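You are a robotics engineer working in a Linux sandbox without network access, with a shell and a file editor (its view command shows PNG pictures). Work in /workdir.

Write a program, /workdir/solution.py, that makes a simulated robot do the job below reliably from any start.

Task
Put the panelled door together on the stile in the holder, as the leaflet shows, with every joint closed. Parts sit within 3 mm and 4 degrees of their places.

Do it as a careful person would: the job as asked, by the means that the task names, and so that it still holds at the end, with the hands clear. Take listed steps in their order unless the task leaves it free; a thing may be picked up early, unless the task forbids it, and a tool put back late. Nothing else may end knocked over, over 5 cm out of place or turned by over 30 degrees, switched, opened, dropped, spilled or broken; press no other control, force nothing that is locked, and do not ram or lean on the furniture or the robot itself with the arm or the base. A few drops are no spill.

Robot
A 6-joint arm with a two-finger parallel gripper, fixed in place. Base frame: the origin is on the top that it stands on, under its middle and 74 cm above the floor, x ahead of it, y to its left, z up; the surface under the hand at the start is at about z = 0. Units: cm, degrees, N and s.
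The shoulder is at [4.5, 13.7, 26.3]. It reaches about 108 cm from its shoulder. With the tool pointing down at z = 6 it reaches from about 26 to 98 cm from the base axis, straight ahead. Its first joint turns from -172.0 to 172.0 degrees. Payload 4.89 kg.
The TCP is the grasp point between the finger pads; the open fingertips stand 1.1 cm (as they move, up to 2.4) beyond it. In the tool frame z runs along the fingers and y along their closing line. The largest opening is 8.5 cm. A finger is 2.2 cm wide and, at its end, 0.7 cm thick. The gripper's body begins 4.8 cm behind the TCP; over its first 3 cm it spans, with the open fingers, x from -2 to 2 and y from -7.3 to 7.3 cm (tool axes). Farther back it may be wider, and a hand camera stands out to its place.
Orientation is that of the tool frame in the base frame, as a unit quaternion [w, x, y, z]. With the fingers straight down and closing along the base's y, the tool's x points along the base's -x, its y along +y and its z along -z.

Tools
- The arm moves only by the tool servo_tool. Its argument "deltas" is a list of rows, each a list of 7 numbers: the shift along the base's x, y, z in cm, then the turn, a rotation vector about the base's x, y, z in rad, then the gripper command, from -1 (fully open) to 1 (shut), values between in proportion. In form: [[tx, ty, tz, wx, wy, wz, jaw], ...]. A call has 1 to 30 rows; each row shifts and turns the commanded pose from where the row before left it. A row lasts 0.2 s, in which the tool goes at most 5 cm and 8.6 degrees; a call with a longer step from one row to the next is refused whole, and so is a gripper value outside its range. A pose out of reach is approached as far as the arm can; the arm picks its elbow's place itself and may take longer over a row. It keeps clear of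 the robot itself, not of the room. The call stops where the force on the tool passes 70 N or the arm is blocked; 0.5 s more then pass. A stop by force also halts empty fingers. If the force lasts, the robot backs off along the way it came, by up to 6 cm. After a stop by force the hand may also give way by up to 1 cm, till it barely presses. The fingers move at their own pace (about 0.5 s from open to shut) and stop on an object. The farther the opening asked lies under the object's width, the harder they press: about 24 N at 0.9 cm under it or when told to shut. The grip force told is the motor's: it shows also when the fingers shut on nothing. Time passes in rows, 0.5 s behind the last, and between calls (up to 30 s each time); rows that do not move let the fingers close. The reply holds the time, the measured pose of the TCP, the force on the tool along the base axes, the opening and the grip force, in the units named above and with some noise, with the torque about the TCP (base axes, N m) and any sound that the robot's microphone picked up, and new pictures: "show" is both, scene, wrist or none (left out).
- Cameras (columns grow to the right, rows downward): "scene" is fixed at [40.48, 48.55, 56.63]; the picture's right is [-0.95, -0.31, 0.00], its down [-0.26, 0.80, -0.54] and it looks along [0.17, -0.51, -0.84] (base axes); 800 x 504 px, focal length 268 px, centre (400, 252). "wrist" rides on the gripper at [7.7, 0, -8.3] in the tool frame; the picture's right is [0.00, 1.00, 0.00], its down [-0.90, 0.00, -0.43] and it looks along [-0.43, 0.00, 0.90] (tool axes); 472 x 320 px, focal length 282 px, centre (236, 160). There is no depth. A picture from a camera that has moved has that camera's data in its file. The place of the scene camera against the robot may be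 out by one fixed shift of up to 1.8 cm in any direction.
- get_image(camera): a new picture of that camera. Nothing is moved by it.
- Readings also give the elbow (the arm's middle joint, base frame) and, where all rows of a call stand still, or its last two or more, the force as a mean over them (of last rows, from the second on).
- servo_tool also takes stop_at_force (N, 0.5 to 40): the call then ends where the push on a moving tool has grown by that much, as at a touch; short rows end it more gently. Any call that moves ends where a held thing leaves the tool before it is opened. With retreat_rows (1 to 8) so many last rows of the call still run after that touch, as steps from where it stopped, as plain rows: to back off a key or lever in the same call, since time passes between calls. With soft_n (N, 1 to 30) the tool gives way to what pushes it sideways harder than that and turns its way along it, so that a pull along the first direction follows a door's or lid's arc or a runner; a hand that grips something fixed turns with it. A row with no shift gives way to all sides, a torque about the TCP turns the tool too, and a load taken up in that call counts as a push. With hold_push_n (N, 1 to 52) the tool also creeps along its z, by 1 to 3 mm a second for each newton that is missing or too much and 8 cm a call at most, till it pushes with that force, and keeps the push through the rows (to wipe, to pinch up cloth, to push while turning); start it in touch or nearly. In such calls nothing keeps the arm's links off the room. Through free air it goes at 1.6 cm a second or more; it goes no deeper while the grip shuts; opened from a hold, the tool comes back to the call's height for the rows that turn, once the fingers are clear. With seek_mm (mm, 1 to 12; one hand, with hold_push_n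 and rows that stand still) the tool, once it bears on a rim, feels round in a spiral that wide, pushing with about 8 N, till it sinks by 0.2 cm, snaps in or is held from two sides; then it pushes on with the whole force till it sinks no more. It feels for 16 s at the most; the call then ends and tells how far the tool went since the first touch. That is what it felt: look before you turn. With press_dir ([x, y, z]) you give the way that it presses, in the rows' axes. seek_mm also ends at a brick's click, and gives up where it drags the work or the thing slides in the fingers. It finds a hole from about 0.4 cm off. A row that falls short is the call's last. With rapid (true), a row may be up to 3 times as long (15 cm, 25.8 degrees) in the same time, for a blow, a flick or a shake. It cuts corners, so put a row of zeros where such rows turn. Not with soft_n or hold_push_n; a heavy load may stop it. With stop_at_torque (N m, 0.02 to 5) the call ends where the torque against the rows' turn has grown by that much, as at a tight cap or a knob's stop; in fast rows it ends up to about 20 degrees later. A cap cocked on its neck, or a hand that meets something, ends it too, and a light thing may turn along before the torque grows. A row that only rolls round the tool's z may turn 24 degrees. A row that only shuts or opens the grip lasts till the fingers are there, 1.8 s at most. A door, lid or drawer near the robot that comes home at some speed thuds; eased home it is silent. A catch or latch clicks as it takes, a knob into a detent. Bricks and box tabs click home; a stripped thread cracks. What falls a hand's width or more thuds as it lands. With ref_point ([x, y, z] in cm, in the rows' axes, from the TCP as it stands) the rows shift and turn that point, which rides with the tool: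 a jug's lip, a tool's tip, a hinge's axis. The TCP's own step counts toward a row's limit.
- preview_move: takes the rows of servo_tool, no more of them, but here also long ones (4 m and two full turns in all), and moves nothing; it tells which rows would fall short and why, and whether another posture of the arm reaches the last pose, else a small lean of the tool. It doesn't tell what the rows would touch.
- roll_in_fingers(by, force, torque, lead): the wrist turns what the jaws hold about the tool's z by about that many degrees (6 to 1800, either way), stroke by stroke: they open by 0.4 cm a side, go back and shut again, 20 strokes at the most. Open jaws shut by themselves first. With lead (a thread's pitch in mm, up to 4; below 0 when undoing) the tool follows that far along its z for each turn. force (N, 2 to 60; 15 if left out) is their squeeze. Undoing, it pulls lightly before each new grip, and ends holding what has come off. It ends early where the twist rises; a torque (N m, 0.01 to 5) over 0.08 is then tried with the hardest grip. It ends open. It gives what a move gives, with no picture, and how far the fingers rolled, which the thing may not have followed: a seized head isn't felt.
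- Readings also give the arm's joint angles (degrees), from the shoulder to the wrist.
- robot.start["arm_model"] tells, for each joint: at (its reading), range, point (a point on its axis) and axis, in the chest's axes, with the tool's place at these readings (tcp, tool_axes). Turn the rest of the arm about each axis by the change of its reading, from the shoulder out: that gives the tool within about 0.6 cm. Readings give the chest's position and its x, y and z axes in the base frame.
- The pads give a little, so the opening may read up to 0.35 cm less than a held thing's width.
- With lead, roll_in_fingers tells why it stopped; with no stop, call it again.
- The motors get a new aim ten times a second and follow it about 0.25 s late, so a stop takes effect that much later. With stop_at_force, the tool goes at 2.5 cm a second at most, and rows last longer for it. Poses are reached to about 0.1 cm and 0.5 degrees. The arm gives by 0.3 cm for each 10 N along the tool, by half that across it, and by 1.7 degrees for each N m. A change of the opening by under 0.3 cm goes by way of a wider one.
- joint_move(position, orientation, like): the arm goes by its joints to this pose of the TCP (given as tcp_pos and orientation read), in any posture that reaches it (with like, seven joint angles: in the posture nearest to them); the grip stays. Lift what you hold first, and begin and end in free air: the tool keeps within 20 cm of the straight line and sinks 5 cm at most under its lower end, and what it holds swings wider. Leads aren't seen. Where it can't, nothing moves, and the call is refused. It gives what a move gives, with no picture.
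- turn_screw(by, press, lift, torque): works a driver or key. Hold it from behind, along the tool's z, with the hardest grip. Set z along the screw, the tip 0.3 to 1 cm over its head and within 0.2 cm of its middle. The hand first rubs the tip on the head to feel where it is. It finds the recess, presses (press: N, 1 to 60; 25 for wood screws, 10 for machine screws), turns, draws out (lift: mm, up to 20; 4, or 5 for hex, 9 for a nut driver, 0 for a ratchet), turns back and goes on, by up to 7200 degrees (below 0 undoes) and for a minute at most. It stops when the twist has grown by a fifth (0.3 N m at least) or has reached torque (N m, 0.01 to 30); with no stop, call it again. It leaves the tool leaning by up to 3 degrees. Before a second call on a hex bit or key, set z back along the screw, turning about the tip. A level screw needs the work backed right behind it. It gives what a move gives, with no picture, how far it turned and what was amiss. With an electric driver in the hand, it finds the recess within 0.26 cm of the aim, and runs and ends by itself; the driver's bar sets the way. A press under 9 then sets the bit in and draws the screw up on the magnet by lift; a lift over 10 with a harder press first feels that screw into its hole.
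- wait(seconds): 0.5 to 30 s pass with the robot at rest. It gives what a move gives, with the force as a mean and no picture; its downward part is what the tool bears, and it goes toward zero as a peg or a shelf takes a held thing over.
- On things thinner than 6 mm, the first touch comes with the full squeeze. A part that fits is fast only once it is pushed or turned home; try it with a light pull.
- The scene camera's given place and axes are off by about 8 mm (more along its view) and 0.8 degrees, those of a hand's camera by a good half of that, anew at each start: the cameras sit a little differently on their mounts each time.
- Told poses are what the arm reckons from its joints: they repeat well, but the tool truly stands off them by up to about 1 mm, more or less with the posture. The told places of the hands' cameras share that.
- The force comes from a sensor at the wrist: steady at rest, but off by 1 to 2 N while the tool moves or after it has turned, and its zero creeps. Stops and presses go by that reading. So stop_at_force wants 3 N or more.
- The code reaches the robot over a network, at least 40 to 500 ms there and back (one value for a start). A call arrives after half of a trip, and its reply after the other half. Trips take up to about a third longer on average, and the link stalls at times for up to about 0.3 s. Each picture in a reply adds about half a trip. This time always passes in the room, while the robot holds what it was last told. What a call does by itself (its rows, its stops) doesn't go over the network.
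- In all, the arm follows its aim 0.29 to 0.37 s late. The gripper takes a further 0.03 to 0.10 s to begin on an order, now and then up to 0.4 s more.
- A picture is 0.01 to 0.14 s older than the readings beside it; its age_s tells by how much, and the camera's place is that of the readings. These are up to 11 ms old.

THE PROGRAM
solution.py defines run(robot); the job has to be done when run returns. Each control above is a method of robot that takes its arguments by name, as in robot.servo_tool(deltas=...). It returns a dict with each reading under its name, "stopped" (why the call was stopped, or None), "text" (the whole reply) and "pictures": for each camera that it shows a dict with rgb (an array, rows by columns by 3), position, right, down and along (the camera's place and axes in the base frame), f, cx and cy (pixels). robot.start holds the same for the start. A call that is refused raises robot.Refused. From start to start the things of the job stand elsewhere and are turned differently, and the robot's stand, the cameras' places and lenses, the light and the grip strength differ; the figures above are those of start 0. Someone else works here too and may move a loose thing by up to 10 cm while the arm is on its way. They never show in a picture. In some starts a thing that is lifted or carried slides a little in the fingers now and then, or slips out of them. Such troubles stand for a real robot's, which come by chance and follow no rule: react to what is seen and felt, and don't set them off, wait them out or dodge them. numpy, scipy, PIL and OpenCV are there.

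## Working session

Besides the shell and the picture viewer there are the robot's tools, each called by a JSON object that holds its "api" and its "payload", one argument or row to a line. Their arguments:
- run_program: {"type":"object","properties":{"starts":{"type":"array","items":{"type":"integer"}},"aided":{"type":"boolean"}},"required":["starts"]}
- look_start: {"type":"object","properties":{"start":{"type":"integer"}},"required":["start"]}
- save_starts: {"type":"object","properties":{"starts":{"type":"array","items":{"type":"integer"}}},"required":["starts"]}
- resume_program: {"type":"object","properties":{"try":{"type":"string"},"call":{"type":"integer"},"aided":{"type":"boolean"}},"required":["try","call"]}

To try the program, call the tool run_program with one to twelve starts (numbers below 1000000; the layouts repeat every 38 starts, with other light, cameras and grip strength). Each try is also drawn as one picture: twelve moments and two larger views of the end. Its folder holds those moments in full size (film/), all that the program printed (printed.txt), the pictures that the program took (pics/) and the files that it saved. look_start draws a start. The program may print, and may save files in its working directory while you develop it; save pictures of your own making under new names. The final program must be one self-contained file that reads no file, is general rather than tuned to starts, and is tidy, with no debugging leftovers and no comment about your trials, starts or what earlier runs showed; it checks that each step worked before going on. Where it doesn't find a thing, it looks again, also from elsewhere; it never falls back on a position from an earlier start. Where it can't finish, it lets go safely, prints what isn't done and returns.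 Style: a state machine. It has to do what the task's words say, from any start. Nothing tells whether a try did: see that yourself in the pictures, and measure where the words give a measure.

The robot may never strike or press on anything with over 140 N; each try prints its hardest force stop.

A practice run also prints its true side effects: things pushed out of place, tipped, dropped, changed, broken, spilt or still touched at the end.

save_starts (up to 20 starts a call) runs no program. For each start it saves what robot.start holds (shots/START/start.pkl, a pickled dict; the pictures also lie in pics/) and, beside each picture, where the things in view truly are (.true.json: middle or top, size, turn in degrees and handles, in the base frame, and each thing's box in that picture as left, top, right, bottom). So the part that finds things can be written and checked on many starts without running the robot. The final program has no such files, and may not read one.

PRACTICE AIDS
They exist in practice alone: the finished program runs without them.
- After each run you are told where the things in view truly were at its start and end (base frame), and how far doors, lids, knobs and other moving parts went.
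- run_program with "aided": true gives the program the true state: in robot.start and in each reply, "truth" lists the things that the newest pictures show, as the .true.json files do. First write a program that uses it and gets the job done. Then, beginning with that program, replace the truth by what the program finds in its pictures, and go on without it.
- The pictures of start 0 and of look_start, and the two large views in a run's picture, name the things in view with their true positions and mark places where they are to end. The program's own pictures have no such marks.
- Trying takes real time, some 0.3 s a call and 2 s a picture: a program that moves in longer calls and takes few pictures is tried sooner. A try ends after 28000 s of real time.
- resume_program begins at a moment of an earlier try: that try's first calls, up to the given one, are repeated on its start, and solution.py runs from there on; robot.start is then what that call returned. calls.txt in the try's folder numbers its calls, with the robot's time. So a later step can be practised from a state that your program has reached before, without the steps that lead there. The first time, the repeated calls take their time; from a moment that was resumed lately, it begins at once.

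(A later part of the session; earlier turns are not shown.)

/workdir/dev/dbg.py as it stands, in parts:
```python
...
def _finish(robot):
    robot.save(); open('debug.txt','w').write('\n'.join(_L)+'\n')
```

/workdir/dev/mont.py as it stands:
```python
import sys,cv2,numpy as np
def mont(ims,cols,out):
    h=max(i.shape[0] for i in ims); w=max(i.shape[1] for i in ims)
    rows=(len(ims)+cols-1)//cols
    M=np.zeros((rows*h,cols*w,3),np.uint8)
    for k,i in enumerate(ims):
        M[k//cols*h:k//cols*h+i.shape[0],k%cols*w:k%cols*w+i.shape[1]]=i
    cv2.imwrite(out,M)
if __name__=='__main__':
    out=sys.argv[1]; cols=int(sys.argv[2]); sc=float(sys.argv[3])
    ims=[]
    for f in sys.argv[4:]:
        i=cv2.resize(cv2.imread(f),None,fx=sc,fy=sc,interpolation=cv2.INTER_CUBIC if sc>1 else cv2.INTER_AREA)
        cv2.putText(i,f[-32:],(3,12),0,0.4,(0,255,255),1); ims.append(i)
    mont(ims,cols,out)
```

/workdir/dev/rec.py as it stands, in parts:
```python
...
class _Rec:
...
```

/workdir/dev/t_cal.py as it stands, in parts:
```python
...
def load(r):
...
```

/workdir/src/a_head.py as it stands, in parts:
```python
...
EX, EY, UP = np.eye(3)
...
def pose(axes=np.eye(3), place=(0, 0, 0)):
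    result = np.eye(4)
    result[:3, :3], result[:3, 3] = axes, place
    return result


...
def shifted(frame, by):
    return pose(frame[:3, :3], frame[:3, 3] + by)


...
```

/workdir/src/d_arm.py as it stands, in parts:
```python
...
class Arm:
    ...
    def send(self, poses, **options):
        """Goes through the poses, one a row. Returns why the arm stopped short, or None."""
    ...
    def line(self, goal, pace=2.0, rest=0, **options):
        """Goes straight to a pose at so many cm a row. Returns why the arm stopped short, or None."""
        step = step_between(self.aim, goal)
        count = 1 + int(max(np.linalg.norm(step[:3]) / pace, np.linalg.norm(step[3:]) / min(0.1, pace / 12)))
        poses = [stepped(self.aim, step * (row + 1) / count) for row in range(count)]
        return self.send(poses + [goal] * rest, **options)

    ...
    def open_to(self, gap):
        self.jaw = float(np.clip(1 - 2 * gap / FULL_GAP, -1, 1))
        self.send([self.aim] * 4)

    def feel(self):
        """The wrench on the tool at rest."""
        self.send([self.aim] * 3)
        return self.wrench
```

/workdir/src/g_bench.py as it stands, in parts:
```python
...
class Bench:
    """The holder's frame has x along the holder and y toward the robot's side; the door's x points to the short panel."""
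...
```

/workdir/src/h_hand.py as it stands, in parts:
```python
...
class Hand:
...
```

```bash
cd /workdir && cat src/i_survey.py dev/x_proto.py dev/rec.py dev/dbg.py dev/show.py dev/build.sh dev/truthutil.py
```

```text
# ---------------------------------------------------------------------------------------------
# Surveying the bench and reading the parts
# ---------------------------------------------------------------------------------------------

def corners(x0, x1, y0, y1, z=0.0):
    return [(x, y, z) for x in (x0, x1) for y in (y0, y1)]


def eyes_over(place, heights):
    """Camera places above a point: straight over it first, then more and more to a side."""
    offsets = [np.zeros(3)] + [reach * heading(angle) for reach in (5, 11, 18) for angle in range(0, 360, 60)]
    return [place * [1, 1, 0] + offset + height * UP for offset in offsets for height in heights]


class Surveyor:
    def __init__(self, hand):
        self.hand, self.arm, self.bench = hand, hand.arm, hand.bench

    def find_holder(self):
        """Finds the holder in the scene picture or, failing that, by turning the hand's camera all round."""
        self.hand.slide(shifted(self.arm.aim, max(40 - self.arm.aim[2, 3], 0) * UP), pace=4)
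        lookout = self.arm.aim
        for turn in (None, 0, 65, 130, -65, -130, 180):
            self.bench.holder = None
            if turn is None:
                view = View(self.hand.robot.get_image(camera="scene")["pictures"]["scene"])
            else:
                goal = lookout @ pose(rotation(UP, turn))
                if self.hand.planner().rate(goal)[1][0] < 0:
                    continue
                self.hand.go(goal)
                view = self.hand.picture()
            for score, top in find_rectangles(view, (20, 3.6), HOLDER_TOP, np.zeros(3), 80, count=1, cell=0.5):
                debug("holder", turn, score)
                if score > 0.5 and self.measure_holder(shifted(top, -HOLDER_TOP * UP)):
                    return
        self.bench.holder = None
        raise Trouble("the holder was not found")

    def measure_holder(self, guess):
        """Confirms the holder from above, and measures it and the wrist camera from several sides."""
        bench, views, tools = self.bench, [], []
        bench.set_holder(guess)
        view = self.hand.look(bench.point(*corners(-25, 25, -10, 10)), eyes_over(guess[:3, 3], (42, 48)))
        found = find_rectangles(view, (20, 3.6), HOLDER_TOP, guess[:3, 3], 15, count=1) if view else []
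        if not found or found[0][0] < 0.5:
            return False
        bench.set_holder(shifted(found[0][1], -HOLDER_TOP * UP))
        views, tools = [view], [self.arm.tool]
        first = self.arm.aim
        for roll, lean in ((70, 0), (-70, 0), (0, 25), (30, -15)):
            around = turned(shifted(first, -5 * UP), bench.holder[:3, 0], -lean, bench.holder[:3, 3])
            goals = [turned(around, around[:3, :3] @ CAMERA_IN_TOOL[:3, 2], roll * share, bench.holder[:3, 3])
                     for share in (1, 0.7, -1.8, 0.4)]
            goals = [goal for goal, room in zip(goals, self.hand.planner().rate(goals)[1]) if room > 1.5]
            if goals:
                self.hand.go(goals[0])
                views.append(self.hand.picture())
                tools.append(self.arm.tool)
        for view in views:
            view.camera = view.told
        self.hand.mount, frame = calibrate(views, tools, HOLDER, bench.holder)
        bench.set_holder(frame)
        empty, filled = (fit(views, shape, frame, reaches=(2,))[1] for shape in (EMPTY_HOLDER, FILLED_HOLDER))
        debug("calibrated", len(views), frame[:3, 3], empty, filled, step_between(np.eye(4), self.hand.mount))
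        if filled > empty:
            bench.fitted["first stile"] = Part(STILE, shifted(frame, SEAT * UP))
        return max(empty, filled) > 0.75

    def survey(self):
        """Looks over the bench for the leaflet, the rack and all loose rails and stiles."""
        bench, views = self.bench, []
        for x, y in ((-30, 4), (0, -8), (30, 4)):
            view = self.hand.look(bench.point(*corners(x - 26, x + 26, y - 14, y + 14)),
                                  eyes_over(bench.point([x * 0.8, max(y, 0), 0])[0], (50, 55)))
            views += [view] if view else []
        if bench.leaflet is None:
            self.find_leaflet(views)
        self.note_parts(views)
        if bench.rack is None:
            self.find_rack(views)
        bench.surveyed = True

    def find_leaflet(self, views):
        spans = [((14, 4, 3), (4, 3, 10)), ((4, 4, 4), (0.7, 0.6, 1.5))]
        behind = self.bench.holder @ pose(rotation(UP, 180), [0, -24, 0])
        frame, score = search_upright(views, is_paper, [21, 0, 14.85], LEAFLET_PAGE, behind, spans)
        debug("leaflet", frame[:3, 3], score)
        if score > 0.08:
            self.bench.leaflet = frame

    def note_parts(self, views):
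        """Renews the list of lying parts; one that has not moved keeps what was read of it."""
        bench = self.bench
        before = bench.loose
        bench.loose = [part for part in before if part.shape not in LIES]
        screens = bench.solids()
        found = [(support, shape, frame) for view in views for shape in LIES
                 for support, frame in find_lying(view, shape, view.on_plane(view.centre, 0), 42, screens)]
        for _, shape, frame in sorted(found, key=lambda item: (item[1] is RAIL, -item[0])):
            frame = shifted(frame, bench.holder[2, 3] * UP)
            core = apply(frame, shape.boxes[0].spheres()[:, :3])
            if all(solid.distance(core).min() > 0.2 for solid in bench.solids()):
                same = [part for part in before if part.shape is shape and part.boxes[0].distance(core).max() < -0.5]
                bench.loose.append(same[0] if same else Part(shape, frame))
        debug("parts", *[(part.shape.name, part.place.round(1).tolist()) for part in bench.loose])

    def find_rack(self, views):
        """The rack is where most walnut is seen."""
        points = np.vstack([np.zeros((0, 3))] + [walnut_places(view, self.bench.solids()) for view in views])
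        if len(points) > 20:
            near = np.linalg.norm(points[:, None] - points, axis=-1) < 12
            middle = points[near[near.sum(1).argmax()]].mean(0)
            self.bench.rack = pose(self.bench.holder[:3, :3], [*middle[:2], self.bench.holder[2, 3]])
            self.find_panels()

    def find_panels(self):
        """Looks down into the rack, where the panels show apart from each other."""
        bench = self.bench
        wanted = [shape for shape in (LONG_PANEL, SHORT_PANEL) if shape.name not in bench.fitted]
        for aside in (0, 2.5, -2.5):
            view = self.hand.look(apply(bench.rack, corners(-9, 9, -6, 6, 15)),
                                  eyes_over(apply(bench.rack, aside * EY), (41, 46)))
            frames = {shape: find_panel([view], shape, bench.rack) if view else None for shape in wanted}
            panels = [Part(shape, frame) for shape, frame in frames.items() if frame is not None]
            bench.loose = [part for part in bench.loose if part.shape in LIES] + panels
            if len(panels) == 2:
                bench.rack[:2, 3] = (panels[0].place + panels[1].place)[:2] / 2
            if len(panels) == len(wanted):
                return

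    def look_at(self, part, points, eyes):
        """A picture of a part, which must still be where it was; None if the camera cannot get there."""
        view = self.hand.look(apply(part.pose, points), eyes)
        if view is not None:
            frame, support, _ = fit([view], part.shape, part.pose, reaches=(4, 2), screens=self.bench.solids(part))
            debug("look at", part.shape.name, support, step_between(part.pose, frame) * [1, 1, 1, 57, 57, 57])
            if support < 0.5:
                raise Trouble(f"the {part.shape.name} is no longer where it was seen")
            part.pose = frame
        return view

    def is_grooved(self, part, outward, along):
        """Whether a narrow face of a part has a groove; None if it cannot be seen."""
        normal, length = part.pose[:3, :3] @ outward, part.pose[:3, :3] @ along
        points = np.array([2.05 * outward + 4.5 * end * along for end in (1, 0, -1)])
        low = apply(part.pose, points) - 0.65 * UP * part.lies_flat
        slopes = np.radians([45, 38, 30] if part.lies_flat else [90])
        eyes = [part.place + distance * (np.sin(slope) * normal + np.cos(slope) * UP) + aside * length
                for slope in slopes for aside in (0, 8, -8) for distance in (21, 17, 26)]
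        eyes = [eye for eye in eyes if not any(solid.hides(low, eye).sum() > 1 for solid in self.bench.solids(part))]
        view = self.look_at(part, points * 1.7, eyes)
        if view is None:
            return None
        depth = groove_depth(view, part.pose, outward, along, 4.5)
        debug("groove", part.place, normal, depth)
        return bool(depth > 0.17)

    def read_rails(self):
        """Finds out which edges of the loose rails are grooved, the edges that face the robot first."""
        rails = [part for part in self.bench.loose if part.shape is RAIL]
        edges = [(rail, side) for rail in rails for side in (1, -1)]
        edges.sort(key=lambda edge: (edge[1] * np.dot(edge[0].pose[:3, 0], edge[0].place) > 0, np.linalg.norm(edge[0].place)))
        for rail, side in edges:
            self.deduce_grooves(rails)
            if side not in rail.grooves:
                grooved = self.is_grooved(rail, side * EX, UP)
                if grooved is not None:
                    rail.grooves[side] = grooved
        self.deduce_grooves(rails)
        return rails

    def deduce_grooves(self, rails):
        """Every rail has a groove, and just one of the three has two."""
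        plain = sum(False in rail.grooves.values() for rail in rails)
        twin_known = "middle rail" in self.bench.fitted or any(sum(rail.grooves.values()) == 2 for rail in rails)
        for rail in rails:
            if len(rail.grooves) == 1:
                (side, grooved), = rail.grooves.items()
                if not grooved or twin_known or plain == 2:
                    rail.grooves[-side] = not (grooved and twin_known)
            rail.read = len(rail.grooves) == 2

    def measure_stile(self, stile):
        """Measures a stile in a picture that shows both its ends."""
        ends = [(x, y, z) for x in (-19, 19) for y in (-1, 1) for z in (-2, 2)]
        return self.look_at(stile, ends, eyes_over(stile.place, (31, 36, 44)))

    def read_stile(self, stile):
        """Turns a stile's frame so that the groove is at +z and the middle mortise at +x. Returns whether it could."""
        if stile.read:
            return True
        if np.dot(stile.pose[:3, 2], self.bench.holder[:3, 1] + UP) < 0:
            stile.pose = stile.pose @ HALF_TURN["y"]
        for _ in range(1 + stile.lies_flat):
            evidence = 0.0
            for slopes in ((20, 26), (16, 30), (24, 33)):
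                length, _, normal = stile.pose[:3, :3].T
                slopes = np.radians(slopes) * stile.lies_flat
                eyes = [stile.place + distance * (np.cos(slope) * normal + np.sin(slope) * UP) + aside * length
                        for slope in slopes for aside in (0, 6, -6, 12, -12) for distance in (24, 20, 30, 38)]
                mouth = apply(stile.pose, [(-5, 0, 2.1), (5, 0, 2.1)])
                eyes = [eye for eye in eyes if not any(s.hides(mouth, eye).any() for s in self.bench.solids(stile))]
                view = self.look_at(stile, [(-8, 0, 2), (8, 0, 2)], eyes)
                if view is None or groove_depth(view, stile.pose, UP, EX, 7) < 0.17:
                    break
                evidence += mortise_side(view, stile.pose)
                debug("mortise", evidence, stile.pose[:3, 0], groove_depth(view, stile.pose, UP, EX, 7))
                if abs(evidence) > 0.08:
                    stile.pose = stile.pose if evidence > 0 else stile.pose @ HALF_TURN["z"]
                    stile.read = True
                    return True
            stile.pose = stile.pose @ HALF_TURN["y"]
        return False


def proto(robot):
    b=Bench(); hand=Hand(robot,b); arm=hand.arm; sv=Surveyor(hand)
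    sv.find_holder(); sv.survey()
    def report(tag,goal):
        w=arm.feel(); e=step_between(goal,hand.carried); R=b.holder[:3,:3]
        debug(tag,'off',e[:3]@R,np.degrees(e[3:])@R,'F',(w-z0)[:3]@R,'M',(w-z0)[3:]@R)
    def put(name,part,grasps,goals,above,lift=8,end=-.2):
        nonlocal z0
        robot.tag=name
        plan=hand.plan_transfer(part,grasps,goals)
        if plan is None: raise Trouble('no plan '+name)
        g,goal=plan; debug(name,'cost',g.cost,'toolz',(goal@g.pose)[:3,2]@b.holder[:3,:3])
        hand.take(part,g,lift); hand.check_hold()
        hand.go(hand.tool_for(shifted(goal,(above+3)*UP)))
        hand.settle(hand.tool_for(shifted(goal,(above+.6)*UP))); hand.check_hold(); z0=arm.feel()
        t=hand.touch(shifted(arm.aim,-(above+.6-end)*UP)); report('touch %s'%t,goal)
        if end<0:
            t=hand.touch(shifted(arm.aim,(goal[2,3]-hand.carried[2,3]-.5)*UP),10); report('push %s'%t,goal)
        hand.check_hold()
        if end>0:
            arm.jaw=1-2*4.5/8.5; arm.line(shifted(arm.aim,.2*UP),rest=4); hand.held=None; hand.slide(arm.aim@pose(place=-5*UP),.5)
        else: hand.release(8)
        part.pose=goal; b.fitted[name]=part
    z0=0
    if 'first stile' not in b.fitted:
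        st=[p for p in b.loose if p.shape is STILE and not p.lies_flat][0]; sv.read_stile(st); sv.measure_stile(st)
        put('first stile',st,grasps_for(st,(0,10,-10),(0,2,-2)),[shifted(b.holder@HALF_TURN['z'],SEAT*UP)],1.8)
    st=b.fitted['first stile']; sv.read_stile(st); sv.measure_stile(st); D=st.pose
    rails=sv.read_rails()
    for r in rails:
        if not r.grooves[1]: r.pose=r.pose@HALF_TURN['y']
    rails.sort(key=lambda r:-sum(r.grooves.values()))
    G=lambda r:grasps_for(r,(45,37,53,30,22,15),(0,-2))
    put('middle rail',rails[0],G(rails[0]),[D@pose(place=[3.5,0,8])@s for s in SYMMETRIES],2)
    goals={'a':[D@pose(place=[-15.5,0,8])@s for s in SYMMETRIES[:2]],'b':[D@pose(place=[15.5,0,8])@s for s in SYMMETRIES[2:]]}
    debug([(k,(hand.plan_transfer(r,G(r),goals[k]) or [Grasp(0,0,99)])[0].cost) for r in rails[1:] for k in goals])
    o=min(('ab','ba'),key=lambda o:sum((hand.plan_transfer(r,G(r),goals[k]) or [Grasp(0,0,99)])[0].cost for r,k in zip(rails[1:],o)))
    for r,k in zip(rails[1:],o): put(k,r,G(r),goals[k],2)
    for sh,x in ((LONG_PANEL,-6),(SHORT_PANEL,9.5)):
        sv.find_panels(); p=[p for p in b.loose if p.shape is sh][0]
        put(sh.name,p,grasps_for(p,(0,),(-1.5 if x<0 else 0,)),[D@pose(place=[x,0,7.95])@s for s in (np.eye(4),HALF_TURN['z'])],14.8)
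    st=[p for p in b.loose if p.shape is STILE][0]; sv.read_stile(st); sv.measure_stile(st)
    put('top',st,grasps_for(st,(0,10,-10,20,-20,30,-30,45,-45),(0,2,-2)),[D@pose(place=[0,0,17.5])@HALF_TURN['x']],.5,end=.01)
    hand.look(b.point(*corners(-18,18,-1,1,21),*corners(-18,18,-1,1,5)),b.point([0,30,30],[0,25,40],[-10,25,40]))
def run(robot):
    robot=_R[0]=_Rec(robot)
    try: proto(robot)
    except Trouble as t: print('TROUBLE',robot.tag,t)
    finally: _finish(robot)

import pickle as _pk, time as _time
class _Rec:
    def __init__(s, robot):
        s._r = robot; s.start = robot.start; s.Refused = robot.Refused; s.log = []; s.n = 0; s.tag=''; s.trace=[]
    def __getattr__(s, name):
        f = getattr(s._r, name)
        def call(**k):
            r = f(**k); s.n += 1
            for cam, pic in (r.get('pictures') or {}).items():
                s.log.append(dict(n=s.n, tag=s.tag, cam=cam, pic=pic, truth=r.get('truth'), last=s.__dict__.get('last')))
            if 'tcp_pos' in r:
                s.last = {a: b for a, b in r.items() if a not in ('pictures', 'truth')}
                extra=[l for l in r['text'].split('\n') if not l.startswith(('clock','tcp_pos','orientation','wrist_force','moment','finger_gap','gripper_force','joint','elbow','chest'))]
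                s.trace.append(f"{s.n} t={r.get('clock')} {name} rows={len(k.get('deltas',[]))} { {a:b for a,b in k.items() if a!='deltas'} } p={r['tcp_pos']} F={r.get('wrist_force')} M={r.get('moment')} g={r['finger_gap']}/{r['gripper_force']} {extra}")
            else: s.trace.append(f"{s.n} {name} {k}")
            return r
        return call
    def save(s):
        _pk.dump(dict(start=s.start, log=s.log), open('log.pkl', 'wb')); open('trace.txt','w').write('\n'.join(s.trace)+'\n')

_L=[]; _R=[None]
def debug(*a):
    f=lambda v: np.round(v,2).tolist() if isinstance(v,(np.ndarray,float,np.floating)) else v
    _L.append(f"[{_R[0].n if _R[0] else 0}] "+' '.join(str(f(v)) for v in a))
    if _R[0] is None: print(_L[-1])
def debug_truth(hand):
    T=_R[0].log[-1]['truth']
    if T:
        c=hand.carried; t=min(T,key=lambda t:np.linalg.norm(c[:3,3]-t['centre']))
        debug('  truth',t['name'],t['centre'],t['yaw'],t['tilt'],'mine-true',c[:3,3]-t['centre'])
def _finish(robot):
    robot.save(); open('debug.txt','w').write('\n'.join(_L)+'\n')
import sys,pickle,glob,cv2,numpy as np
sys.path.insert(0,'dev')
from mont import mont
# show.py out cols scale tagprefix runs...
out,cols,sc,tag=sys.argv[1],int(sys.argv[2]),float(sys.argv[3]),sys.argv[4]
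ims=[]
for r in sys.argv[5:]:
    for e in pickle.load(open(r+'/log.pkl','rb'))['log']:
        if (tag[:1]=='#' and str(e['n']) in tag[1:].split(',')) or (tag[:1]!='#' and e['tag'].startswith(tag)):
            i=cv2.resize(np.ascontiguousarray(e['pic']['rgb'][...,::-1]),(int(472*sc),int(320*sc)),interpolation=cv2.INTER_CUBIC if sc>1 else cv2.INTER_AREA)
            cv2.putText(i,f"{r.split('start')[-1]} #{e['n']} {e['tag']}",(3,12),0,.4,(0,255,255),1); ims.append(i)
mont(ims,cols,out)
#!/bin/bash
cd /workdir; cat src/[a-y]_*.py $1 > solution.py
import json,pickle,numpy as np
def hdir(deg): return np.array([np.cos(np.radians(deg)),np.sin(np.radians(deg)),0])
def things(s):
    a=json.load(open(f'/workdir/shots/{s%38}/pics/000_scene.true.json'))['things']
    return a
def bench(s):
    T=things(s); L=[t for t in T if t['name'].startswith('long')][0]
    U=-hdir(L['yaw']); V=hdir(L['yaw']-90); 
    S=[t for t in T if t['name'].startswith('short')][0]
    c=(np.array(L['centre'])+S['centre'])/2+33*U
    return round(c@U)*U+round(c@V)*V,U,V
```

```bash
cd /workdir && ls runs/009_start0 runs/009_start1; cut -c1-220 runs/009_start0/debug.txt | tail -20; echo; cut -c1-260 runs/009_start1/debug.txt | tail -60
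```

```text
runs/009_start0:
calls.txt
debug.txt
film
film.png
log.pkl
pics
printed.txt
solution.py
trace.txt

runs/009_start1:
calls.txt
debug.txt
film
film.png
log.pkl
pics
printed.txt
solution.py
trace.txt
[18] panel short panel 1.0 0.84 3
[20] panel long panel 0.89 1.0 3
[20] panel short panel 0.87 0.99 3
[22] look at stile 0.77 [0.01, -0.08, 0.0, 0.0, 0.0, -0.02]
[22] mortise -0.8999999761581421 [0.71, 0.71, 0.0] 0.9300000071525574
[24] look at stile 0.74 [0.03, 0.01, 0.0, 0.0, 0.0, 0.04]
[26] look at rail 0.97 [0.14, 0.17, 0.0, 0.0, 0.0, -0.22]
[26] groove [63.3, 32.96, 0.94] [-0.74, -0.68, 0.0] 0.3700000047683716
[28] look at rail 0.96 [0.12, 0.17, 0.0, 0.0, -0.0, -0.21]
[28] groove [69.59, 37.26, 0.94] [-0.72, -0.7, 0.0] 0.3700000047683716
[30] look at rail 0.99 [0.05, 0.09, 0.0, 0.0, -0.0, 0.02]
[30] groove [71.63, 47.94, 0.94] [-0.94, -0.34, 0.0] 0.25999999046325684
[32] look at rail 0.98 [-0.16, -0.12, 0.0, -0.0, -0.0, 0.1]
[32] groove [63.14, 32.84, 0.94] [0.74, 0.67, 0.0] -0.12999999523162842
[34] look at rail 0.96 [-0.15, -0.12, 0.0, 0.0, 0.0, 0.05]
[34] groove [69.44, 37.15, 0.94] [0.72, 0.69, 0.0] 0.5299999713897705
[34] middle rail cost 0.0 toolz [0.0, -0.71, -0.71]
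[37] last look 1.0 [-0.01, 0.17, 0.0, 0.0, 0.0, -0.17]
[41] settle [-0.03, 0.02, 0.03, -0.06, 0.06, 0.21]
[44] gripped 0.0 [-0.1, -0.1, 0.0, -2.0, -2.0, 1.0] [-0.01, 0.07, -0.01, 0.12, 0.1, 0.13]

[18] panel long panel -0.09 0.61 3
[18] panel short panel 0.05 0.36 3
[20] panel long panel 0.28 0.69 3
[20] panel short panel 0.06 0.64 3
[22] panel long panel 0.04 0.0 0
[22] panel short panel 0.24 0.0 0
[24] look at stile 1.0 [-0.01, 0.01, 0.0, 0.0, 0.0, 0.06]
[24] mortise 0.8500000238418579 [-0.66, -0.75, 0.0] 0.8600000143051147
[26] look at stile 1.0 [0.06, -0.0, 0.0, 0.0, 0.0, 0.01]
[26] first stile cost 0.0 toolz [0.0, 0.0, -1.0]
[28] last look 1.0 [-0.12, 0.02, 0.0, 0.0, -0.0, -0.1]
[32] settle [0.07, -0.06, 0.03, 0.21, 0.09, -0.19]
[35] gripped 2.0 [-0.7, 0.7, 0.5, 13.0, -18.0, 7.0] [0.04, 0.01, -0.04, 0.1, 0.05, -0.19]
[38] hold 0.85 4 [-0.06, 0.0, 0.15, 0.0, 0.64, -0.0]
[38]   truth door stile [48.8, -3.9, 10.0] -132.0 0 mine-true [-0.09, -0.08, -0.14]
[42] settle [-0.02, 0.01, -0.01, -0.14, -0.01, -0.04]
[43] hold 0.69 4 [-0.03, -0.0, -0.0, -0.0, 0.19, -0.0]
[43]   truth door stile [47.5, 4.9, 5.6] -135.0 0 mine-true [-0.05, -0.06, -0.14]
[46] touch True off [0.04, -0.02, 1.82] [0.11, -0.09, 0.04] F [0.85, -1.42, -0.7] M [21.98, 26.11, -3.0]
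[48] push True off [0.05, -0.01, 1.82] [0.11, -0.09, 0.04] F [-0.0, -0.85, 1.3] M [12.01, -4.98, 4.0]
[49] hold 0.5 4 [-0.05, 0.0, 0.17, -0.0, 0.45, -0.0]
[49]   truth door stile [47.5, 4.9, 5.0] -135.0 0 mine-true [-0.03, -0.03, -0.13]
[54] look at stile 0.63 [-0.08, -0.22, 0.0, 0.0, 0.0, 0.06]
[56] look at rail 0.85 [0.05, 0.1, 0.0, -0.0, 0.0, -0.08]
[56] groove [55.44, 29.68, 0.85] [-0.59, -0.81, 0.0] 0.550000011920929
[58] look at rail 0.81 [-0.1, -0.0, 0.0, 0.0, 0.0, 0.07]
[58] groove [73.69, 27.54, 0.85] [-0.68, -0.74, 0.0] 0.5299999713897705
[60] look at rail 0.85 [-0.02, 0.06, 0.0, -0.0, -0.0, 0.2]
[60] groove [79.04, 36.74, 0.85] [-0.97, -0.23, 0.0] 0.46000000834465027
[62] look at rail 0.98 [0.06, -0.14, 0.0, -0.0, 0.0, 0.0]
[62] groove [55.5, 29.55, 0.85] [0.59, 0.81, 0.0] -0.1599999964237213
[64] look at rail 0.99 [0.15, -0.08, 0.0, 0.0, -0.0, -0.02]
[64] groove [73.84, 27.46, 0.85] [0.68, 0.74, 0.0] 0.3799999952316284
[64] middle rail cost 0.0 toolz [0.0, -0.71, -0.71]
[66] last look 1.0 [-0.1, 0.07, 0.0, -0.0, -0.0, -0.07]
[70] settle [-0.02, -0.0, -0.01, 0.12, -0.01, -0.29]
[73] gripped 4.0 [0.7, 0.7, 0.4, -6.0, 4.0, -8.0] [-0.04, 0.01, 0.02, 0.12, -0.01, -0.29]
[76] hold 0.52 6 [0.04, 0.0, -0.3, 0.0, 1.35, -0.0]
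[76]   truth twin-grooved rail [73.8, 27.5, 9.0] -133.0 90 mine-true [-0.05, 0.01, -0.13]
[81] settle [-0.04, -0.02, -0.18, 0.4, 0.44, -0.08]
[82] hold 0.44 6 [-0.15, 0.0, -0.31, -0.0, 0.58, -0.0]
[82]   truth twin-grooved rail [44.9, 2.3, 14.2] 45.0 1 mine-true [0.02, -0.14, -0.35]
[85] touch False off [-0.02, 0.02, -0.14] [-0.6, -0.03, 0.08] F [-4.4, -7.06, -4.5] M [10.49, -50.23, 58.0]
[87] push False off [0.0, -0.02, -0.46] [-0.6, -0.03, 0.08] F [-3.69, -5.37, -4.4] M [-1.52, -45.25, 52.0]
[88] hold 0.27 6 [-0.0, 0.0, 0.99, -0.0, -2.18, 0.0]
[88]   truth twin-grooved rail [44.8, 2.3, 14.1] 45.0 3 mine-true [0.09, -0.17, -3.51]
[90] [('a', 0.0), ('b', 99), ('a', 0.0), ('b', 99)]
[90] a cost 0.0 toolz [0.0, -0.71, -0.71]
[92] last look 0.92 [0.09, 0.1, 0.0, 0.0, -0.0, 0.01]
[96] settle [-0.04, 0.06, -0.03, -0.09, 0.1, -0.07]
[99] gripped 4.0 [0.3, 0.9, 0.7, -10.0, -1.0, 8.0] [-0.07, 0.07, -0.05, -0.09, 0.1, -0.07]
[102] hold 0.55 6 [-0.02, 0.0, 0.11, 0.0, -0.84, -0.0]
[102]   truth end rail [55.4, 29.8, 9.0] -127.0 90 mine-true [0.13, -0.15, -0.19]
[106] settle [-0.01, -0.03, 0.01, 0.15, -0.06, -0.05]
[107] hold 0.36 6 [0.25, 0.0, 0.33, 0.0, -4.19, 0.0]
[107]   truth end rail [58.2, 15.7, 13.5] -135.0 180 mine-true [0.07, -0.05, 0.14]
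[110] touch True off [0.03, -0.01, 0.08] [-0.04, 0.2, 0.19] F [-0.07, 0.07, -0.5] M [-11.33, -7.04, 26.0]
[112] push True off [0.03, -0.01, 0.09] [-0.2, 0.2, 0.03] F [0.21, -0.92, -0.3] M [-7.78, -2.1, 21.0]
[113] hold 0.22 6 [0.02, 0.0, -0.15, 0.0, 3.01, 0.0]
[113]   truth end rail [58.3, 15.7, 11.0] -135.0 180 mine-true [-0.01, -0.06, 0.14]
```

```bash
cd /workdir && sed -n '35,50p' runs/009_start0/trace.txt | cut -c1-330; echo; sed -n '27,53p;100,116p' runs/009_start1/trace.txt | cut -c1-420; cat runs/009_start0/calls.txt | sed -n '34,46p' | cut -c1-150
```

```text
35 t=81.6 servo_tool rows=30 {} p=[70.77, 38.76, 8.84] F=[0.9, 2.1, -2.3] M=[-0.27, 0.02, -0.13] g=8.51/0.2 []
36 t=84.6 servo_tool rows=10 {} p=[68.73, 37.83, 10.52] F=[0.4, 3.3, -3.3] M=[-0.43, -0.15, -0.21] g=8.51/0.0 []
37 get_image {'camera': 'wrist'}
38 t=87.1 servo_tool rows=4 {} p=[68.73, 37.83, 10.51] F=[0.8, 3.5, -2.8] M=[-0.4, -0.07, -0.24] g=5.0/0.1 ['mean force: [0.78, 3.28, -2.89]']
39 t=89.1 servo_tool rows=5 {} p=[68.71, 37.92, 5.04] F=[0.5, 3.8, -3.4] M=[-0.48, -0.16, -0.22] g=5.0/0.0 []
40 t=90.5 servo_tool rows=2 {} p=[68.78, 38.05, 5.08] F=[0.5, 2.7, -2.8] M=[-0.33, -0.13, -0.16] g=5.0/0.1 []
41 t=91.9 servo_tool rows=2 {} p=[68.82, 37.96, 5.04] F=[1.1, 3.1, -2.6] M=[-0.35, -0.04, -0.23] g=5.0/0.0 []
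42 t=94.7 servo_tool rows=9 {'stop_at_force': 6} p=[68.9, 37.96, 2.66] F=[0.1, -0.2, 1.5] M=[-0.14, -0.05, 0.03] g=5.03/0.0 []
43 t=96.7 servo_tool rows=4 {} p=[68.81, 37.9, 2.67] F=[0.0, -0.3, 1.4] M=[-0.08, -0.06, 0.06] g=4.11/0.1 ['mean force: [-0.14, -0.02, 1.51]']
44 t=98.6 servo_tool rows=4 {} p=[68.8, 37.91, 2.58] F=[-0.1, -0.1, 0.0] M=[-0.02, -0.02, 0.01] g=0.0/13.8 ['mean force: [0.06, -0.25, 0.39]']

27 t=57.0 servo_tool rows=15 {} p=[48.88, -4.08, 12.49] F=[0.7, -1.5, -0.4] M=[0.2, 0.09, 0.04] g=8.51/0.2 []
28 get_image {'camera': 'wrist'}
29 t=59.3 servo_tool rows=4 {} p=[48.88, -4.08, 12.48] F=[0.8, -1.3, -1.2] M=[0.18, 0.1, 0.05] g=2.99/0.0 ['mean force: [0.64, -1.27, -0.73]']
30 t=61.2 servo_tool rows=5 {} p=[48.81, -4.03, 7.01] F=[-0.2, -1.1, -1.5] M=[0.14, -0.02, 0.04] g=2.99/0.0 []
31 t=62.4 servo_tool rows=2 {} p=[48.73, -4.1, 7.04] F=[-0.6, -1.1, -1.9] M=[0.15, -0.07, 0.03] g=2.99/0.1 []
32 t=63.6 servo_tool rows=2 {} p=[48.66, -4.0, 7.0] F=[0.2, -1.9, -1.3] M=[0.26, 0.05, 0.05] g=2.99/0.0 []
33 t=66.2 servo_tool rows=9 {'stop_at_force': 6} p=[48.69, -4.07, 4.56] F=[-0.3, -0.8, 0.2] M=[0.1, -0.04, 0.0] g=2.99/0.1 []
34 t=68.1 servo_tool rows=4 {} p=[48.69, -4.07, 4.56] F=[-0.5, -0.3, -0.1] M=[0.04, -0.07, -0.01] g=2.07/0.1 ['mean force: [-0.29, -0.26, 0.0]']
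35 t=69.9 servo_tool rows=4 {} p=[48.69, -4.07, 4.57] F=[-0.7, 0.7, 0.5] M=[0.13, -0.18, 0.07] g=2.0/38.0 ['mean force: [-0.41, 0.21, 0.69]']
36 t=71.8 servo_tool rows=5 {} p=[48.66, -4.06, 6.57] F=[0.3, 0.4, -2.1] M=[-0.07, 0.05, -0.01] g=2.0/38.1 []
37 t=73.4 servo_tool rows=4 {} p=[48.68, -4.0, 12.58] F=[0.2, 0.6, -2.0] M=[-0.09, 0.03, -0.02] g=2.0/37.7 []
38 get_image {'camera': 'wrist'}
39 t=75.5 servo_tool rows=5 {} p=[47.39, 4.81, 10.59] F=[-0.2, -0.1, -1.3] M=[0.0, -0.05, -0.01] g=2.0/37.7 []
40 t=76.9 servo_tool rows=3 {} p=[47.4, 4.82, 8.21] F=[-1.0, 0.1, -1.4] M=[-0.03, -0.14, 0.01] g=2.0/37.9 []
41 t=78.2 servo_tool rows=2 {} p=[47.42, 4.81, 8.13] F=[-0.6, 0.6, -1.2] M=[-0.1, -0.08, 0.0] g=2.0/37.7 []
42 t=79.4 servo_tool rows=2 {} p=[47.42, 4.81, 8.18] F=[-1.0, 0.7, -1.2] M=[-0.1, -0.13, 0.0] g=2.0/37.6 []
43 get_image {'camera': 'wrist'}
44 t=81.1 servo_tool rows=3 {} p=[47.42, 4.81, 8.17] F=[-0.8, 0.7, -1.0] M=[-0.12, -0.1, 0.0] g=2.0/38.0 ['mean force: [-0.86, 0.62, -1.12]']
45 t=83.5 servo_tool rows=22 {'stop_at_force': 5.0} p=[47.43, 4.83, 7.61] F=[0.5, 0.2, -2.3] M=[-0.04, 0.06, 0.0] g=2.0/38.1 ["stopped in row 9: the force on the tool changed by as much as was asked; the commanded pose now lies on the row's line, as far along as the tool got"]
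46 t=84.9 servo_tool rows=3 {} p=[47.44, 4.83, 7.59] F=[0.8, 0.3, -1.7] M=[-0.15, 0.24, -0.03] g=2.0/37.8 ['mean force: [0.63, 0.17, -1.67]']
47 t=86.5 servo_tool rows=20 {'stop_at_force': 10} p=[47.43, 4.84, 7.59] F=[-0.4, -0.5, -1.2] M=[0.07, -0.04, 0.0] g=2.0/37.3 ["stopped in row 5: the force on the tool changed by as much as was asked; the commanded pose now lies on the row's line, as far along as the tool got"]
48 t=87.9 servo_tool rows=3 {} p=[47.44, 4.84, 7.59] F=[-0.2, 0.1, 0.3] M=[0.0, -0.05, 0.04] g=2.0/38.2 ['mean force: [-0.45, -0.14, -0.42]']
49 get_image {'camera': 'wrist'}
50 t=90.0 servo_tool rows=4 {} p=[47.43, 4.85, 7.58] F=[-0.7, -0.5, 0.8] M=[0.08, -0.08, -0.01] g=3.24/0.0 ['mean force: [-0.41, -0.32, 0.79]']
51 t=92.8 servo_tool rows=9 {} p=[47.38, 4.83, 15.56] F=[0.1, -0.6, 0.0] M=[0.08, 0.02, -0.02] g=3.24/0.0 []
52 t=94.8 servo_tool rows=4 {} p=[47.37, 4.83, 15.55] F=[0.5, -0.7, -0.2] M=[0.1, 0.08, -0.02] g=8.49/0.1 ['mean force: [0.46, -0.5, 0.0]']
53 t=98.7 servo_tool rows=15 {} p=[45.32, 7.6, 20.18] F=[-0.1, -2.5, -1.5] M=[0.21, -0.13, 0.11] g=8.49/0.1 []
100 t=184.0 servo_tool rows=5 {} p=[56.38, 29.05, 4.48] F=[-0.1, 0.9, -1.0] M=[-0.09, 0.01, 0.05] g=4.0/38.5 []
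101 t=185.8 servo_tool rows=5 {} p=[56.35, 29.05, 10.49] F=[0.2, 0.4, -0.4] M=[-0.05, 0.0, 0.04] g=4.0/37.9 []
102 get_image {'camera': 'wrist'}
103 t=191.4 servo_tool rows=22 {} p=[56.91, 16.71, 16.97] F=[-1.9, 0.6, 1.8] M=[0.02, 0.03, -0.15] g=4.0/38.3 []
104 t=192.9 servo_tool rows=3 {} p=[56.96, 16.71, 14.59] F=[-2.1, 0.4, 1.1] M=[-0.01, -0.06, -0.11] g=4.0/38.3 []
105 t=194.1 servo_tool rows=2 {} p=[57.08, 16.84, 14.67] F=[-1.5, 0.2, 0.7] M=[-0.02, -0.02, -0.15] g=4.0/37.5 []
106 t=195.3 servo_tool rows=2 {} p=[57.08, 16.84, 14.66] F=[-1.4, 0.1, 0.5] M=[-0.02, -0.02, -0.15] g=4.0/37.9 []
107 get_image {'camera': 'wrist'}
108 t=197.0 servo_tool rows=3 {} p=[57.08, 16.84, 14.66] F=[-1.0, 0.1, 1.0] M=[0.01, 0.05, -0.18] g=4.0/38.1 ['mean force: [-1.36, 0.11, 0.87]']
109 t=202.5 servo_tool rows=24 {'stop_at_force': 5.0} p=[57.1, 16.82, 12.15] F=[-0.8, 0.5, 0.3] M=[-0.09, -0.08, 0.04] g=4.0/38.2 ["stopped in row 24: the force on the tool changed by as much as was asked; the commanded pose now lies on the row's line, as far along as the tool got"]
110 t=203.9 servo_tool rows=3 {} p=[57.1, 16.82, 12.15] F=[-1.1, 0.1, 0.5] M=[-0.02, -0.08, 0.08] g=4.0/37.3 ['mean force: [-0.87, 0.22, 0.4]']
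111 t=205.6 servo_tool rows=5 {'stop_at_force': 10} p=[57.1, 16.83, 12.15] F=[0.1, -0.4, 1.0] M=[-0.06, -0.02, 0.02] g=4.0/37.6 ["stopped in row 5: the force on the tool changed by as much as was asked; the commanded pose now lies on the row's line, as far along as the tool got"]
112 t=207.1 servo_tool rows=3 {} p=[57.1, 16.83, 12.15] F=[-0.2, -0.4, 0.7] M=[-0.03, -0.02, 0.03] g=4.0/37.8 ['mean force: [-0.16, -0.54, 0.77]']
113 get_image {'camera': 'wrist'}
114 t=209.1 servo_tool rows=4 {} p=[57.09, 16.83, 12.15] F=[0.3, 0.0, -0.1] M=[-0.01, 0.03, -0.01] g=5.24/0.0 ['mean force: [0.2, 0.07, -0.15]', 'heard: thud']
115 t=211.8 servo_tool rows=9 {} p=[53.0, 20.84, 17.83] F=[0.4, 1.0, -1.1] M=[-0.17, -0.05, -0.12] g=5.24/0.0 []
34 74.4 s get_image
35 81.6 s servo_tool
36 84.6 s servo_tool
37 85.0 s get_image
38 87.1 s servo_tool
39 89.1 s servo_tool
40 90.5 s servo_tool
41 91.9 s servo_tool
42 94.7 s servo_tool
43 96.7 s servo_tool
44 98.6 s servo_tool
```

```bash
cd /workdir && python3 dev/show.py view/a.png 3 1 '#38,43,49,76,82,102,107,113,20' runs/009_start1
```

```text
(no output)
```

View /workdir/view/a.png

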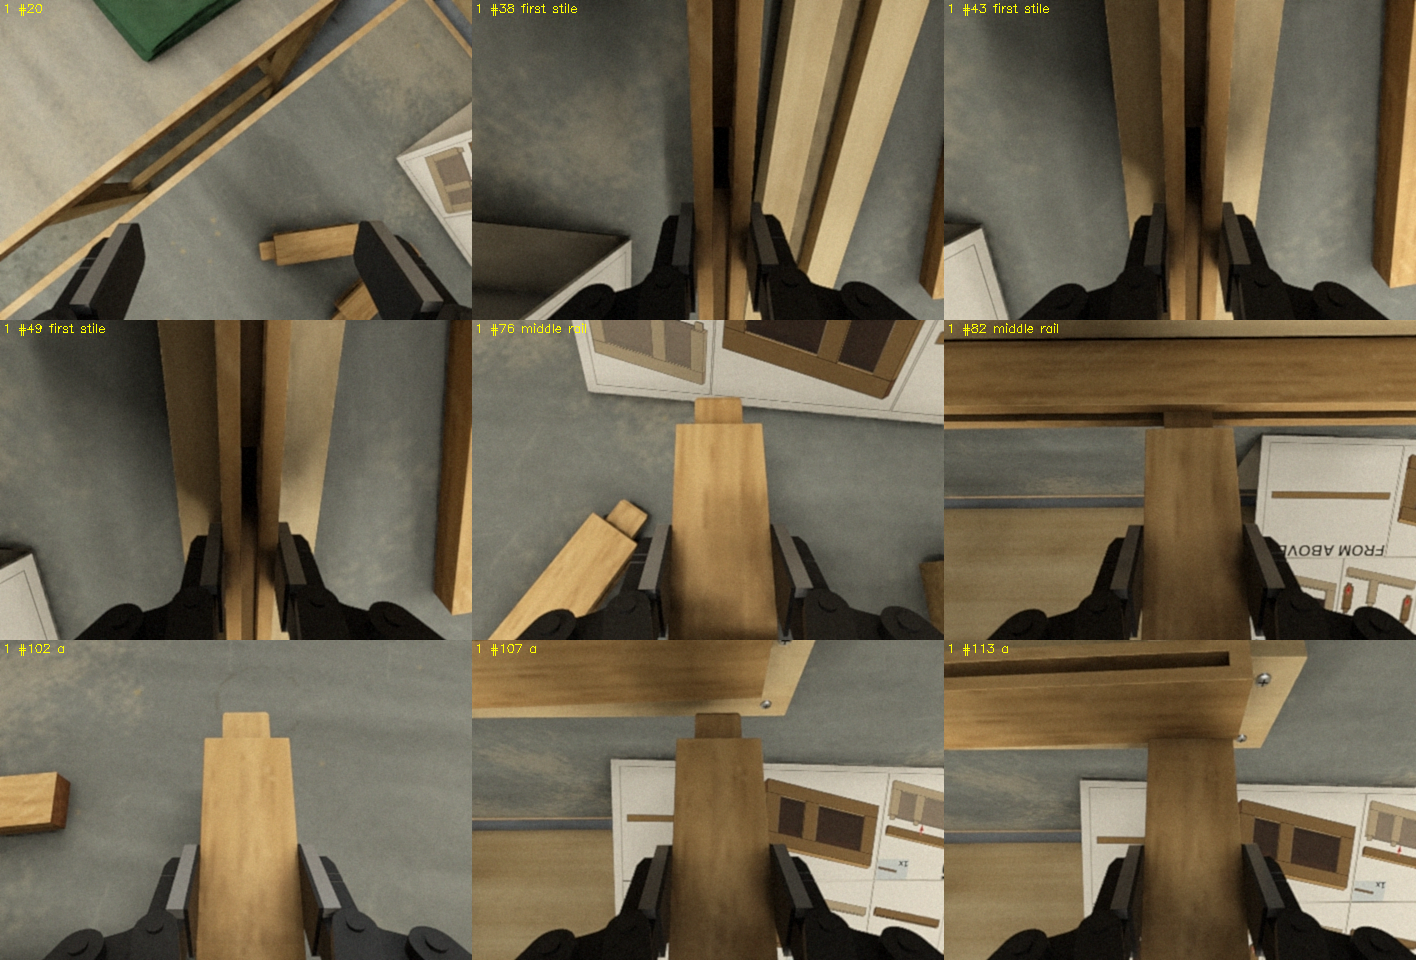

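```bash
cd /workdir && ls runs/009_start0/film runs/009_start0/pics | head -60; cat runs/009_start0/printed.txt; python3 - <<'E'
import pickle
L=pickle.load(open('runs/009_start0/log.pkl','rb'))['log']
for e in L[-4:]:
    print(e['n'],[(t['name'],t['centre'],t['yaw']) for t in e['truth'] if 'rail' in t['name']])
print(L[-1]['truth'][0])
E
sed -n '33,36p' runs/009_start0/trace.txt | cut -c1-200; python3 dev/show.py view/a.png 2 1 '#34,37' runs/009_start0
```

```text
runs/009_start0/film:
00_0s.png
01_2s.png
02_16s.png
03_23s.png
04_30s.png
05_44s.png
06_60s.png
07_66s.png
08_72s.png
09_82s.png
10_95s.png
11_99s.png

runs/009_start0/pics:
000_scene.json
000_scene.png
000_wrist.json
000_wrist.png
002_scene.json
002_scene.png
004_wrist.json
004_wrist.png
007_wrist.json
007_wrist.png
010_wrist.json
010_wrist.png
012_wrist.json
012_wrist.png
015_wrist.json
015_wrist.png
018_wrist.json
018_wrist.png
020_wrist.json
020_wrist.png
023_wrist.json
023_wrist.png
025_wrist.json
025_wrist.png
028_wrist.json
028_wrist.png
030_wrist.json
030_wrist.png
033_wrist.json
033_wrist.png
035_wrist.json
035_wrist.png
038_wrist.json
038_wrist.png
041_wrist.json
041_wrist.png
043_wrist.json
043_wrist.png
047_wrist.json
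047_wrist.png
TROUBLE middle rail the fingers did not close on the rail
30 [('end rail', [63.3, 32.8, 1.0], -138.0), ('end rail', [71.7, 47.9, 1.0], -160.0), ('twin-grooved rail', [69.6, 37.1, 1.0], -136.0)]
32 [('end rail', [63.3, 32.8, 1.0], -138.0), ('end rail', [71.7, 47.9, 1.0], -160.0), ('twin-grooved rail', [69.6, 37.1, 1.0], -136.0)]
34 [('end rail', [63.3, 32.8, 1.0], -138.0), ('end rail', [71.7, 47.9, 1.0], -160.0), ('twin-grooved rail', [69.6, 37.1, 1.0], -136.0)]
37 [('end rail', [63.3, 32.8, 1.0], -138.0), ('end rail', [71.7, 47.9, 1.0], -160.0), ('twin-grooved rail', [69.6, 37.1, 1.0], -136.0)]
{'name': 'door stile', 'centre': [36.9, 22.9, 1.0], 'size': [35.0, 2.0, 4.0], 'yaw': -151.0, 'tilt': 90, 'foot_top_z': [0.0, 2.0]}
33 t=74.0 servo_tool rows=5 {} p=[73.61, 41.1, 9.28] F=[1.3, -5.1, 2.4] M=[0.61, 0.11, -0.23] g=8.51/0.0 []
34 get_image {'camera': 'wrist'}
35 t=81.6 servo_tool rows=30 {} p=[70.77, 38.76, 8.84] F=[0.9, 2.1, -2.3] M=[-0.27, 0.02, -0.13] g=8.51/0.2 []
36 t=84.6 servo_tool rows=10 {} p=[68.73, 37.83, 10.52] F=[0.4, 3.3, -3.3] M=[-0.43, -0.15, -0.21] g=8.51/0.0 []
```

View /workdir/runs/009_start0/film.png

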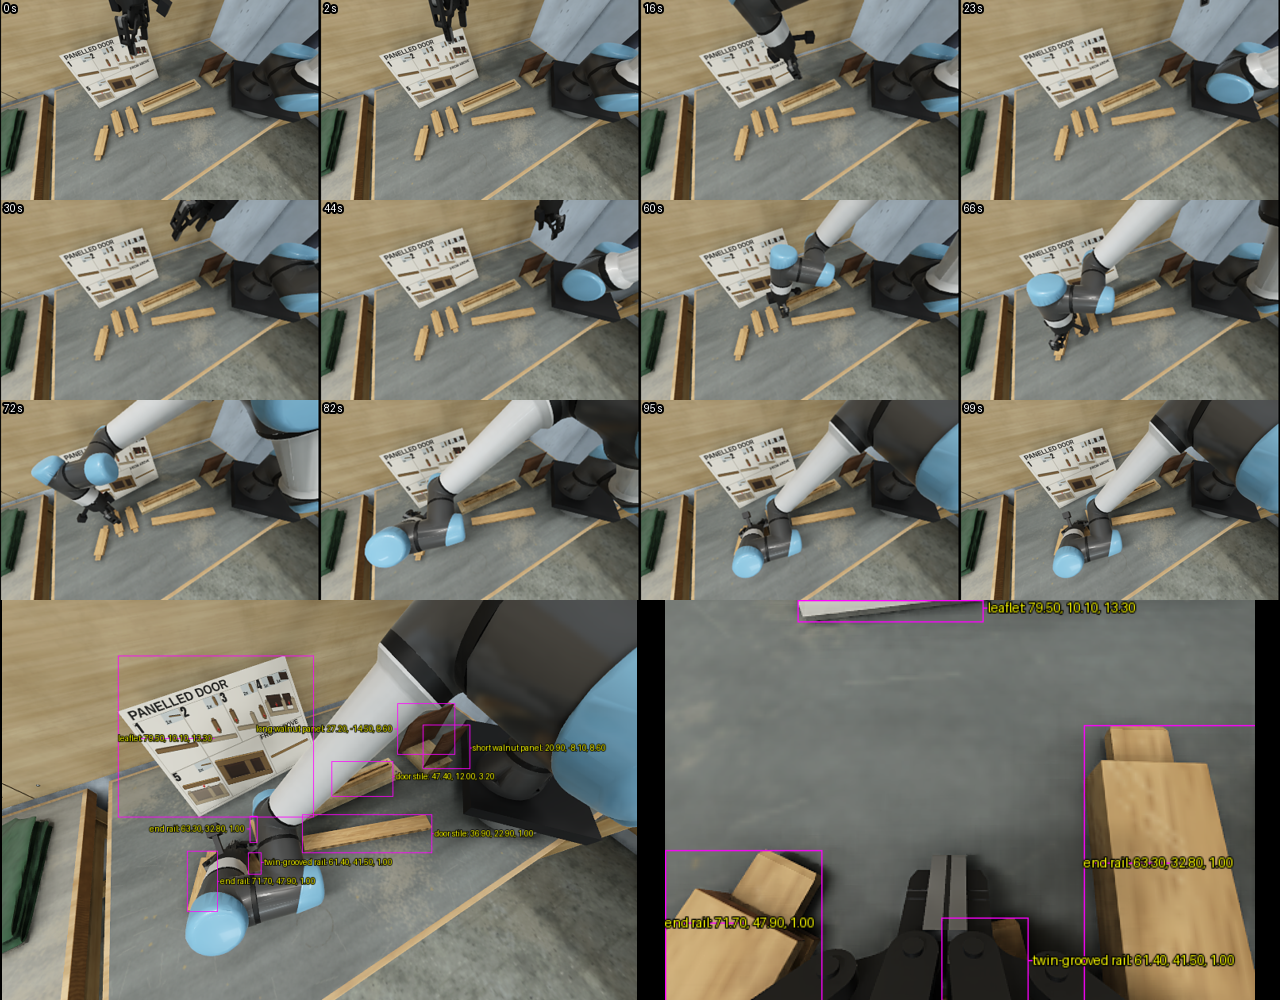

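```bash
cd /workdir && cat > dev/x_force.py <<'E'
def run(robot):
    robot=_R[0]=_Rec(robot)
    b=Bench(); hand=Hand(robot,b); arm=hand.arm
    try:
        arm.open_to(0)
        arm.line(pose(arm.aim[:3,:3],[50,40,30]),4); arm.line(pose(arm.aim[:3,:3],[50,40,3.5]),3); arm.feel()
        arm.line(shifted(arm.aim,-2*UP),.12,stop_at_force=5); arm.feel()
        arm.line(shifted(arm.aim,-.2*UP),.1); arm.feel()
        arm.line(shifted(arm.aim,-.2*UP),.1); arm.feel()
        arm.line(shifted(arm.aim,-.01*UP),.1,stop_at_force=5); arm.feel()
        arm.line(shifted(arm.aim,-1*UP),.05,stop_at_force=5); arm.feel()
        arm.line(shifted(arm.aim,1*UP),.3); arm.feel()
        arm.line(shifted(arm.aim,-3*UP),.12,stop_at_force=25); arm.feel()
        arm.line(shifted(arm.aim,.3*UP),.3); arm.feel()
        arm.send([arm.aim]*10,hold_push_n=15,press_dir=[0,0,-1]); arm.feel()
        arm.line(shifted(arm.aim,.1*EX),.1); arm.feel()
        arm.send([arm.aim]*10,soft_n=2); arm.feel()
        arm.line(shifted(arm.aim,1*UP),.3); arm.feel()
        arm.line(shifted(arm.aim,10*UP),3)
    finally: _finish(robot)
E
dev/build.sh "dev/rec.py dev/dbg.py dev/x_force.py"
```

```text
(no output)
```

{"api": "run_program", "payload": {
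  "starts": [0],
  "aided": true
}}

```text
start 0: the program ran to its end; ended at 56 s after 29 calls; force stops 0; side effects: none; picture: runs/010_start0/film.png
truly, at the start (base frame, cm): door stile middle [36.9, 22.9, 1.0], turned -151.0 degrees; end rail middle [63.3, 32.8, 1.0], turned -138.0 degrees; end rail middle [71.7, 47.9, 1.0], turned -160.0 degrees; twin-grooved rail middle [69.6, 37.1, 1.0], turned -136.0 degrees; long walnut panel middle [27.2, -14.5, 8.6], turned -135.0 degrees; short walnut panel middle [20.9, -8.1, 8.6], turned -135.0 degrees; door stile middle [47.4, 12.0, 3.2], turned -135.0 degrees; leaflet middle [79.5, 10.1, 13.3], turned -126.0 degrees
truly, at the end (base frame, cm): door stile middle [36.9, 22.9, 1.0], turned -151.0 degrees; end rail middle [63.3, 32.8, 1.0], turned -138.0 degrees; end rail middle [71.7, 47.9, 1.0], turned -160.0 degrees; twin-grooved rail middle [69.6, 37.1, 1.0], turned -136.0 degrees; long walnut panel middle [27.2, -14.5, 8.6], turned -135.0 degrees; short walnut panel middle [20.9, -8.1, 8.6], turned -135.0 degrees; door stile middle [47.4, 12.0, 3.2], turned -135.0 degrees; leaflet middle [79.5, 10.1, 13.3], turned -126.0 degrees
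```

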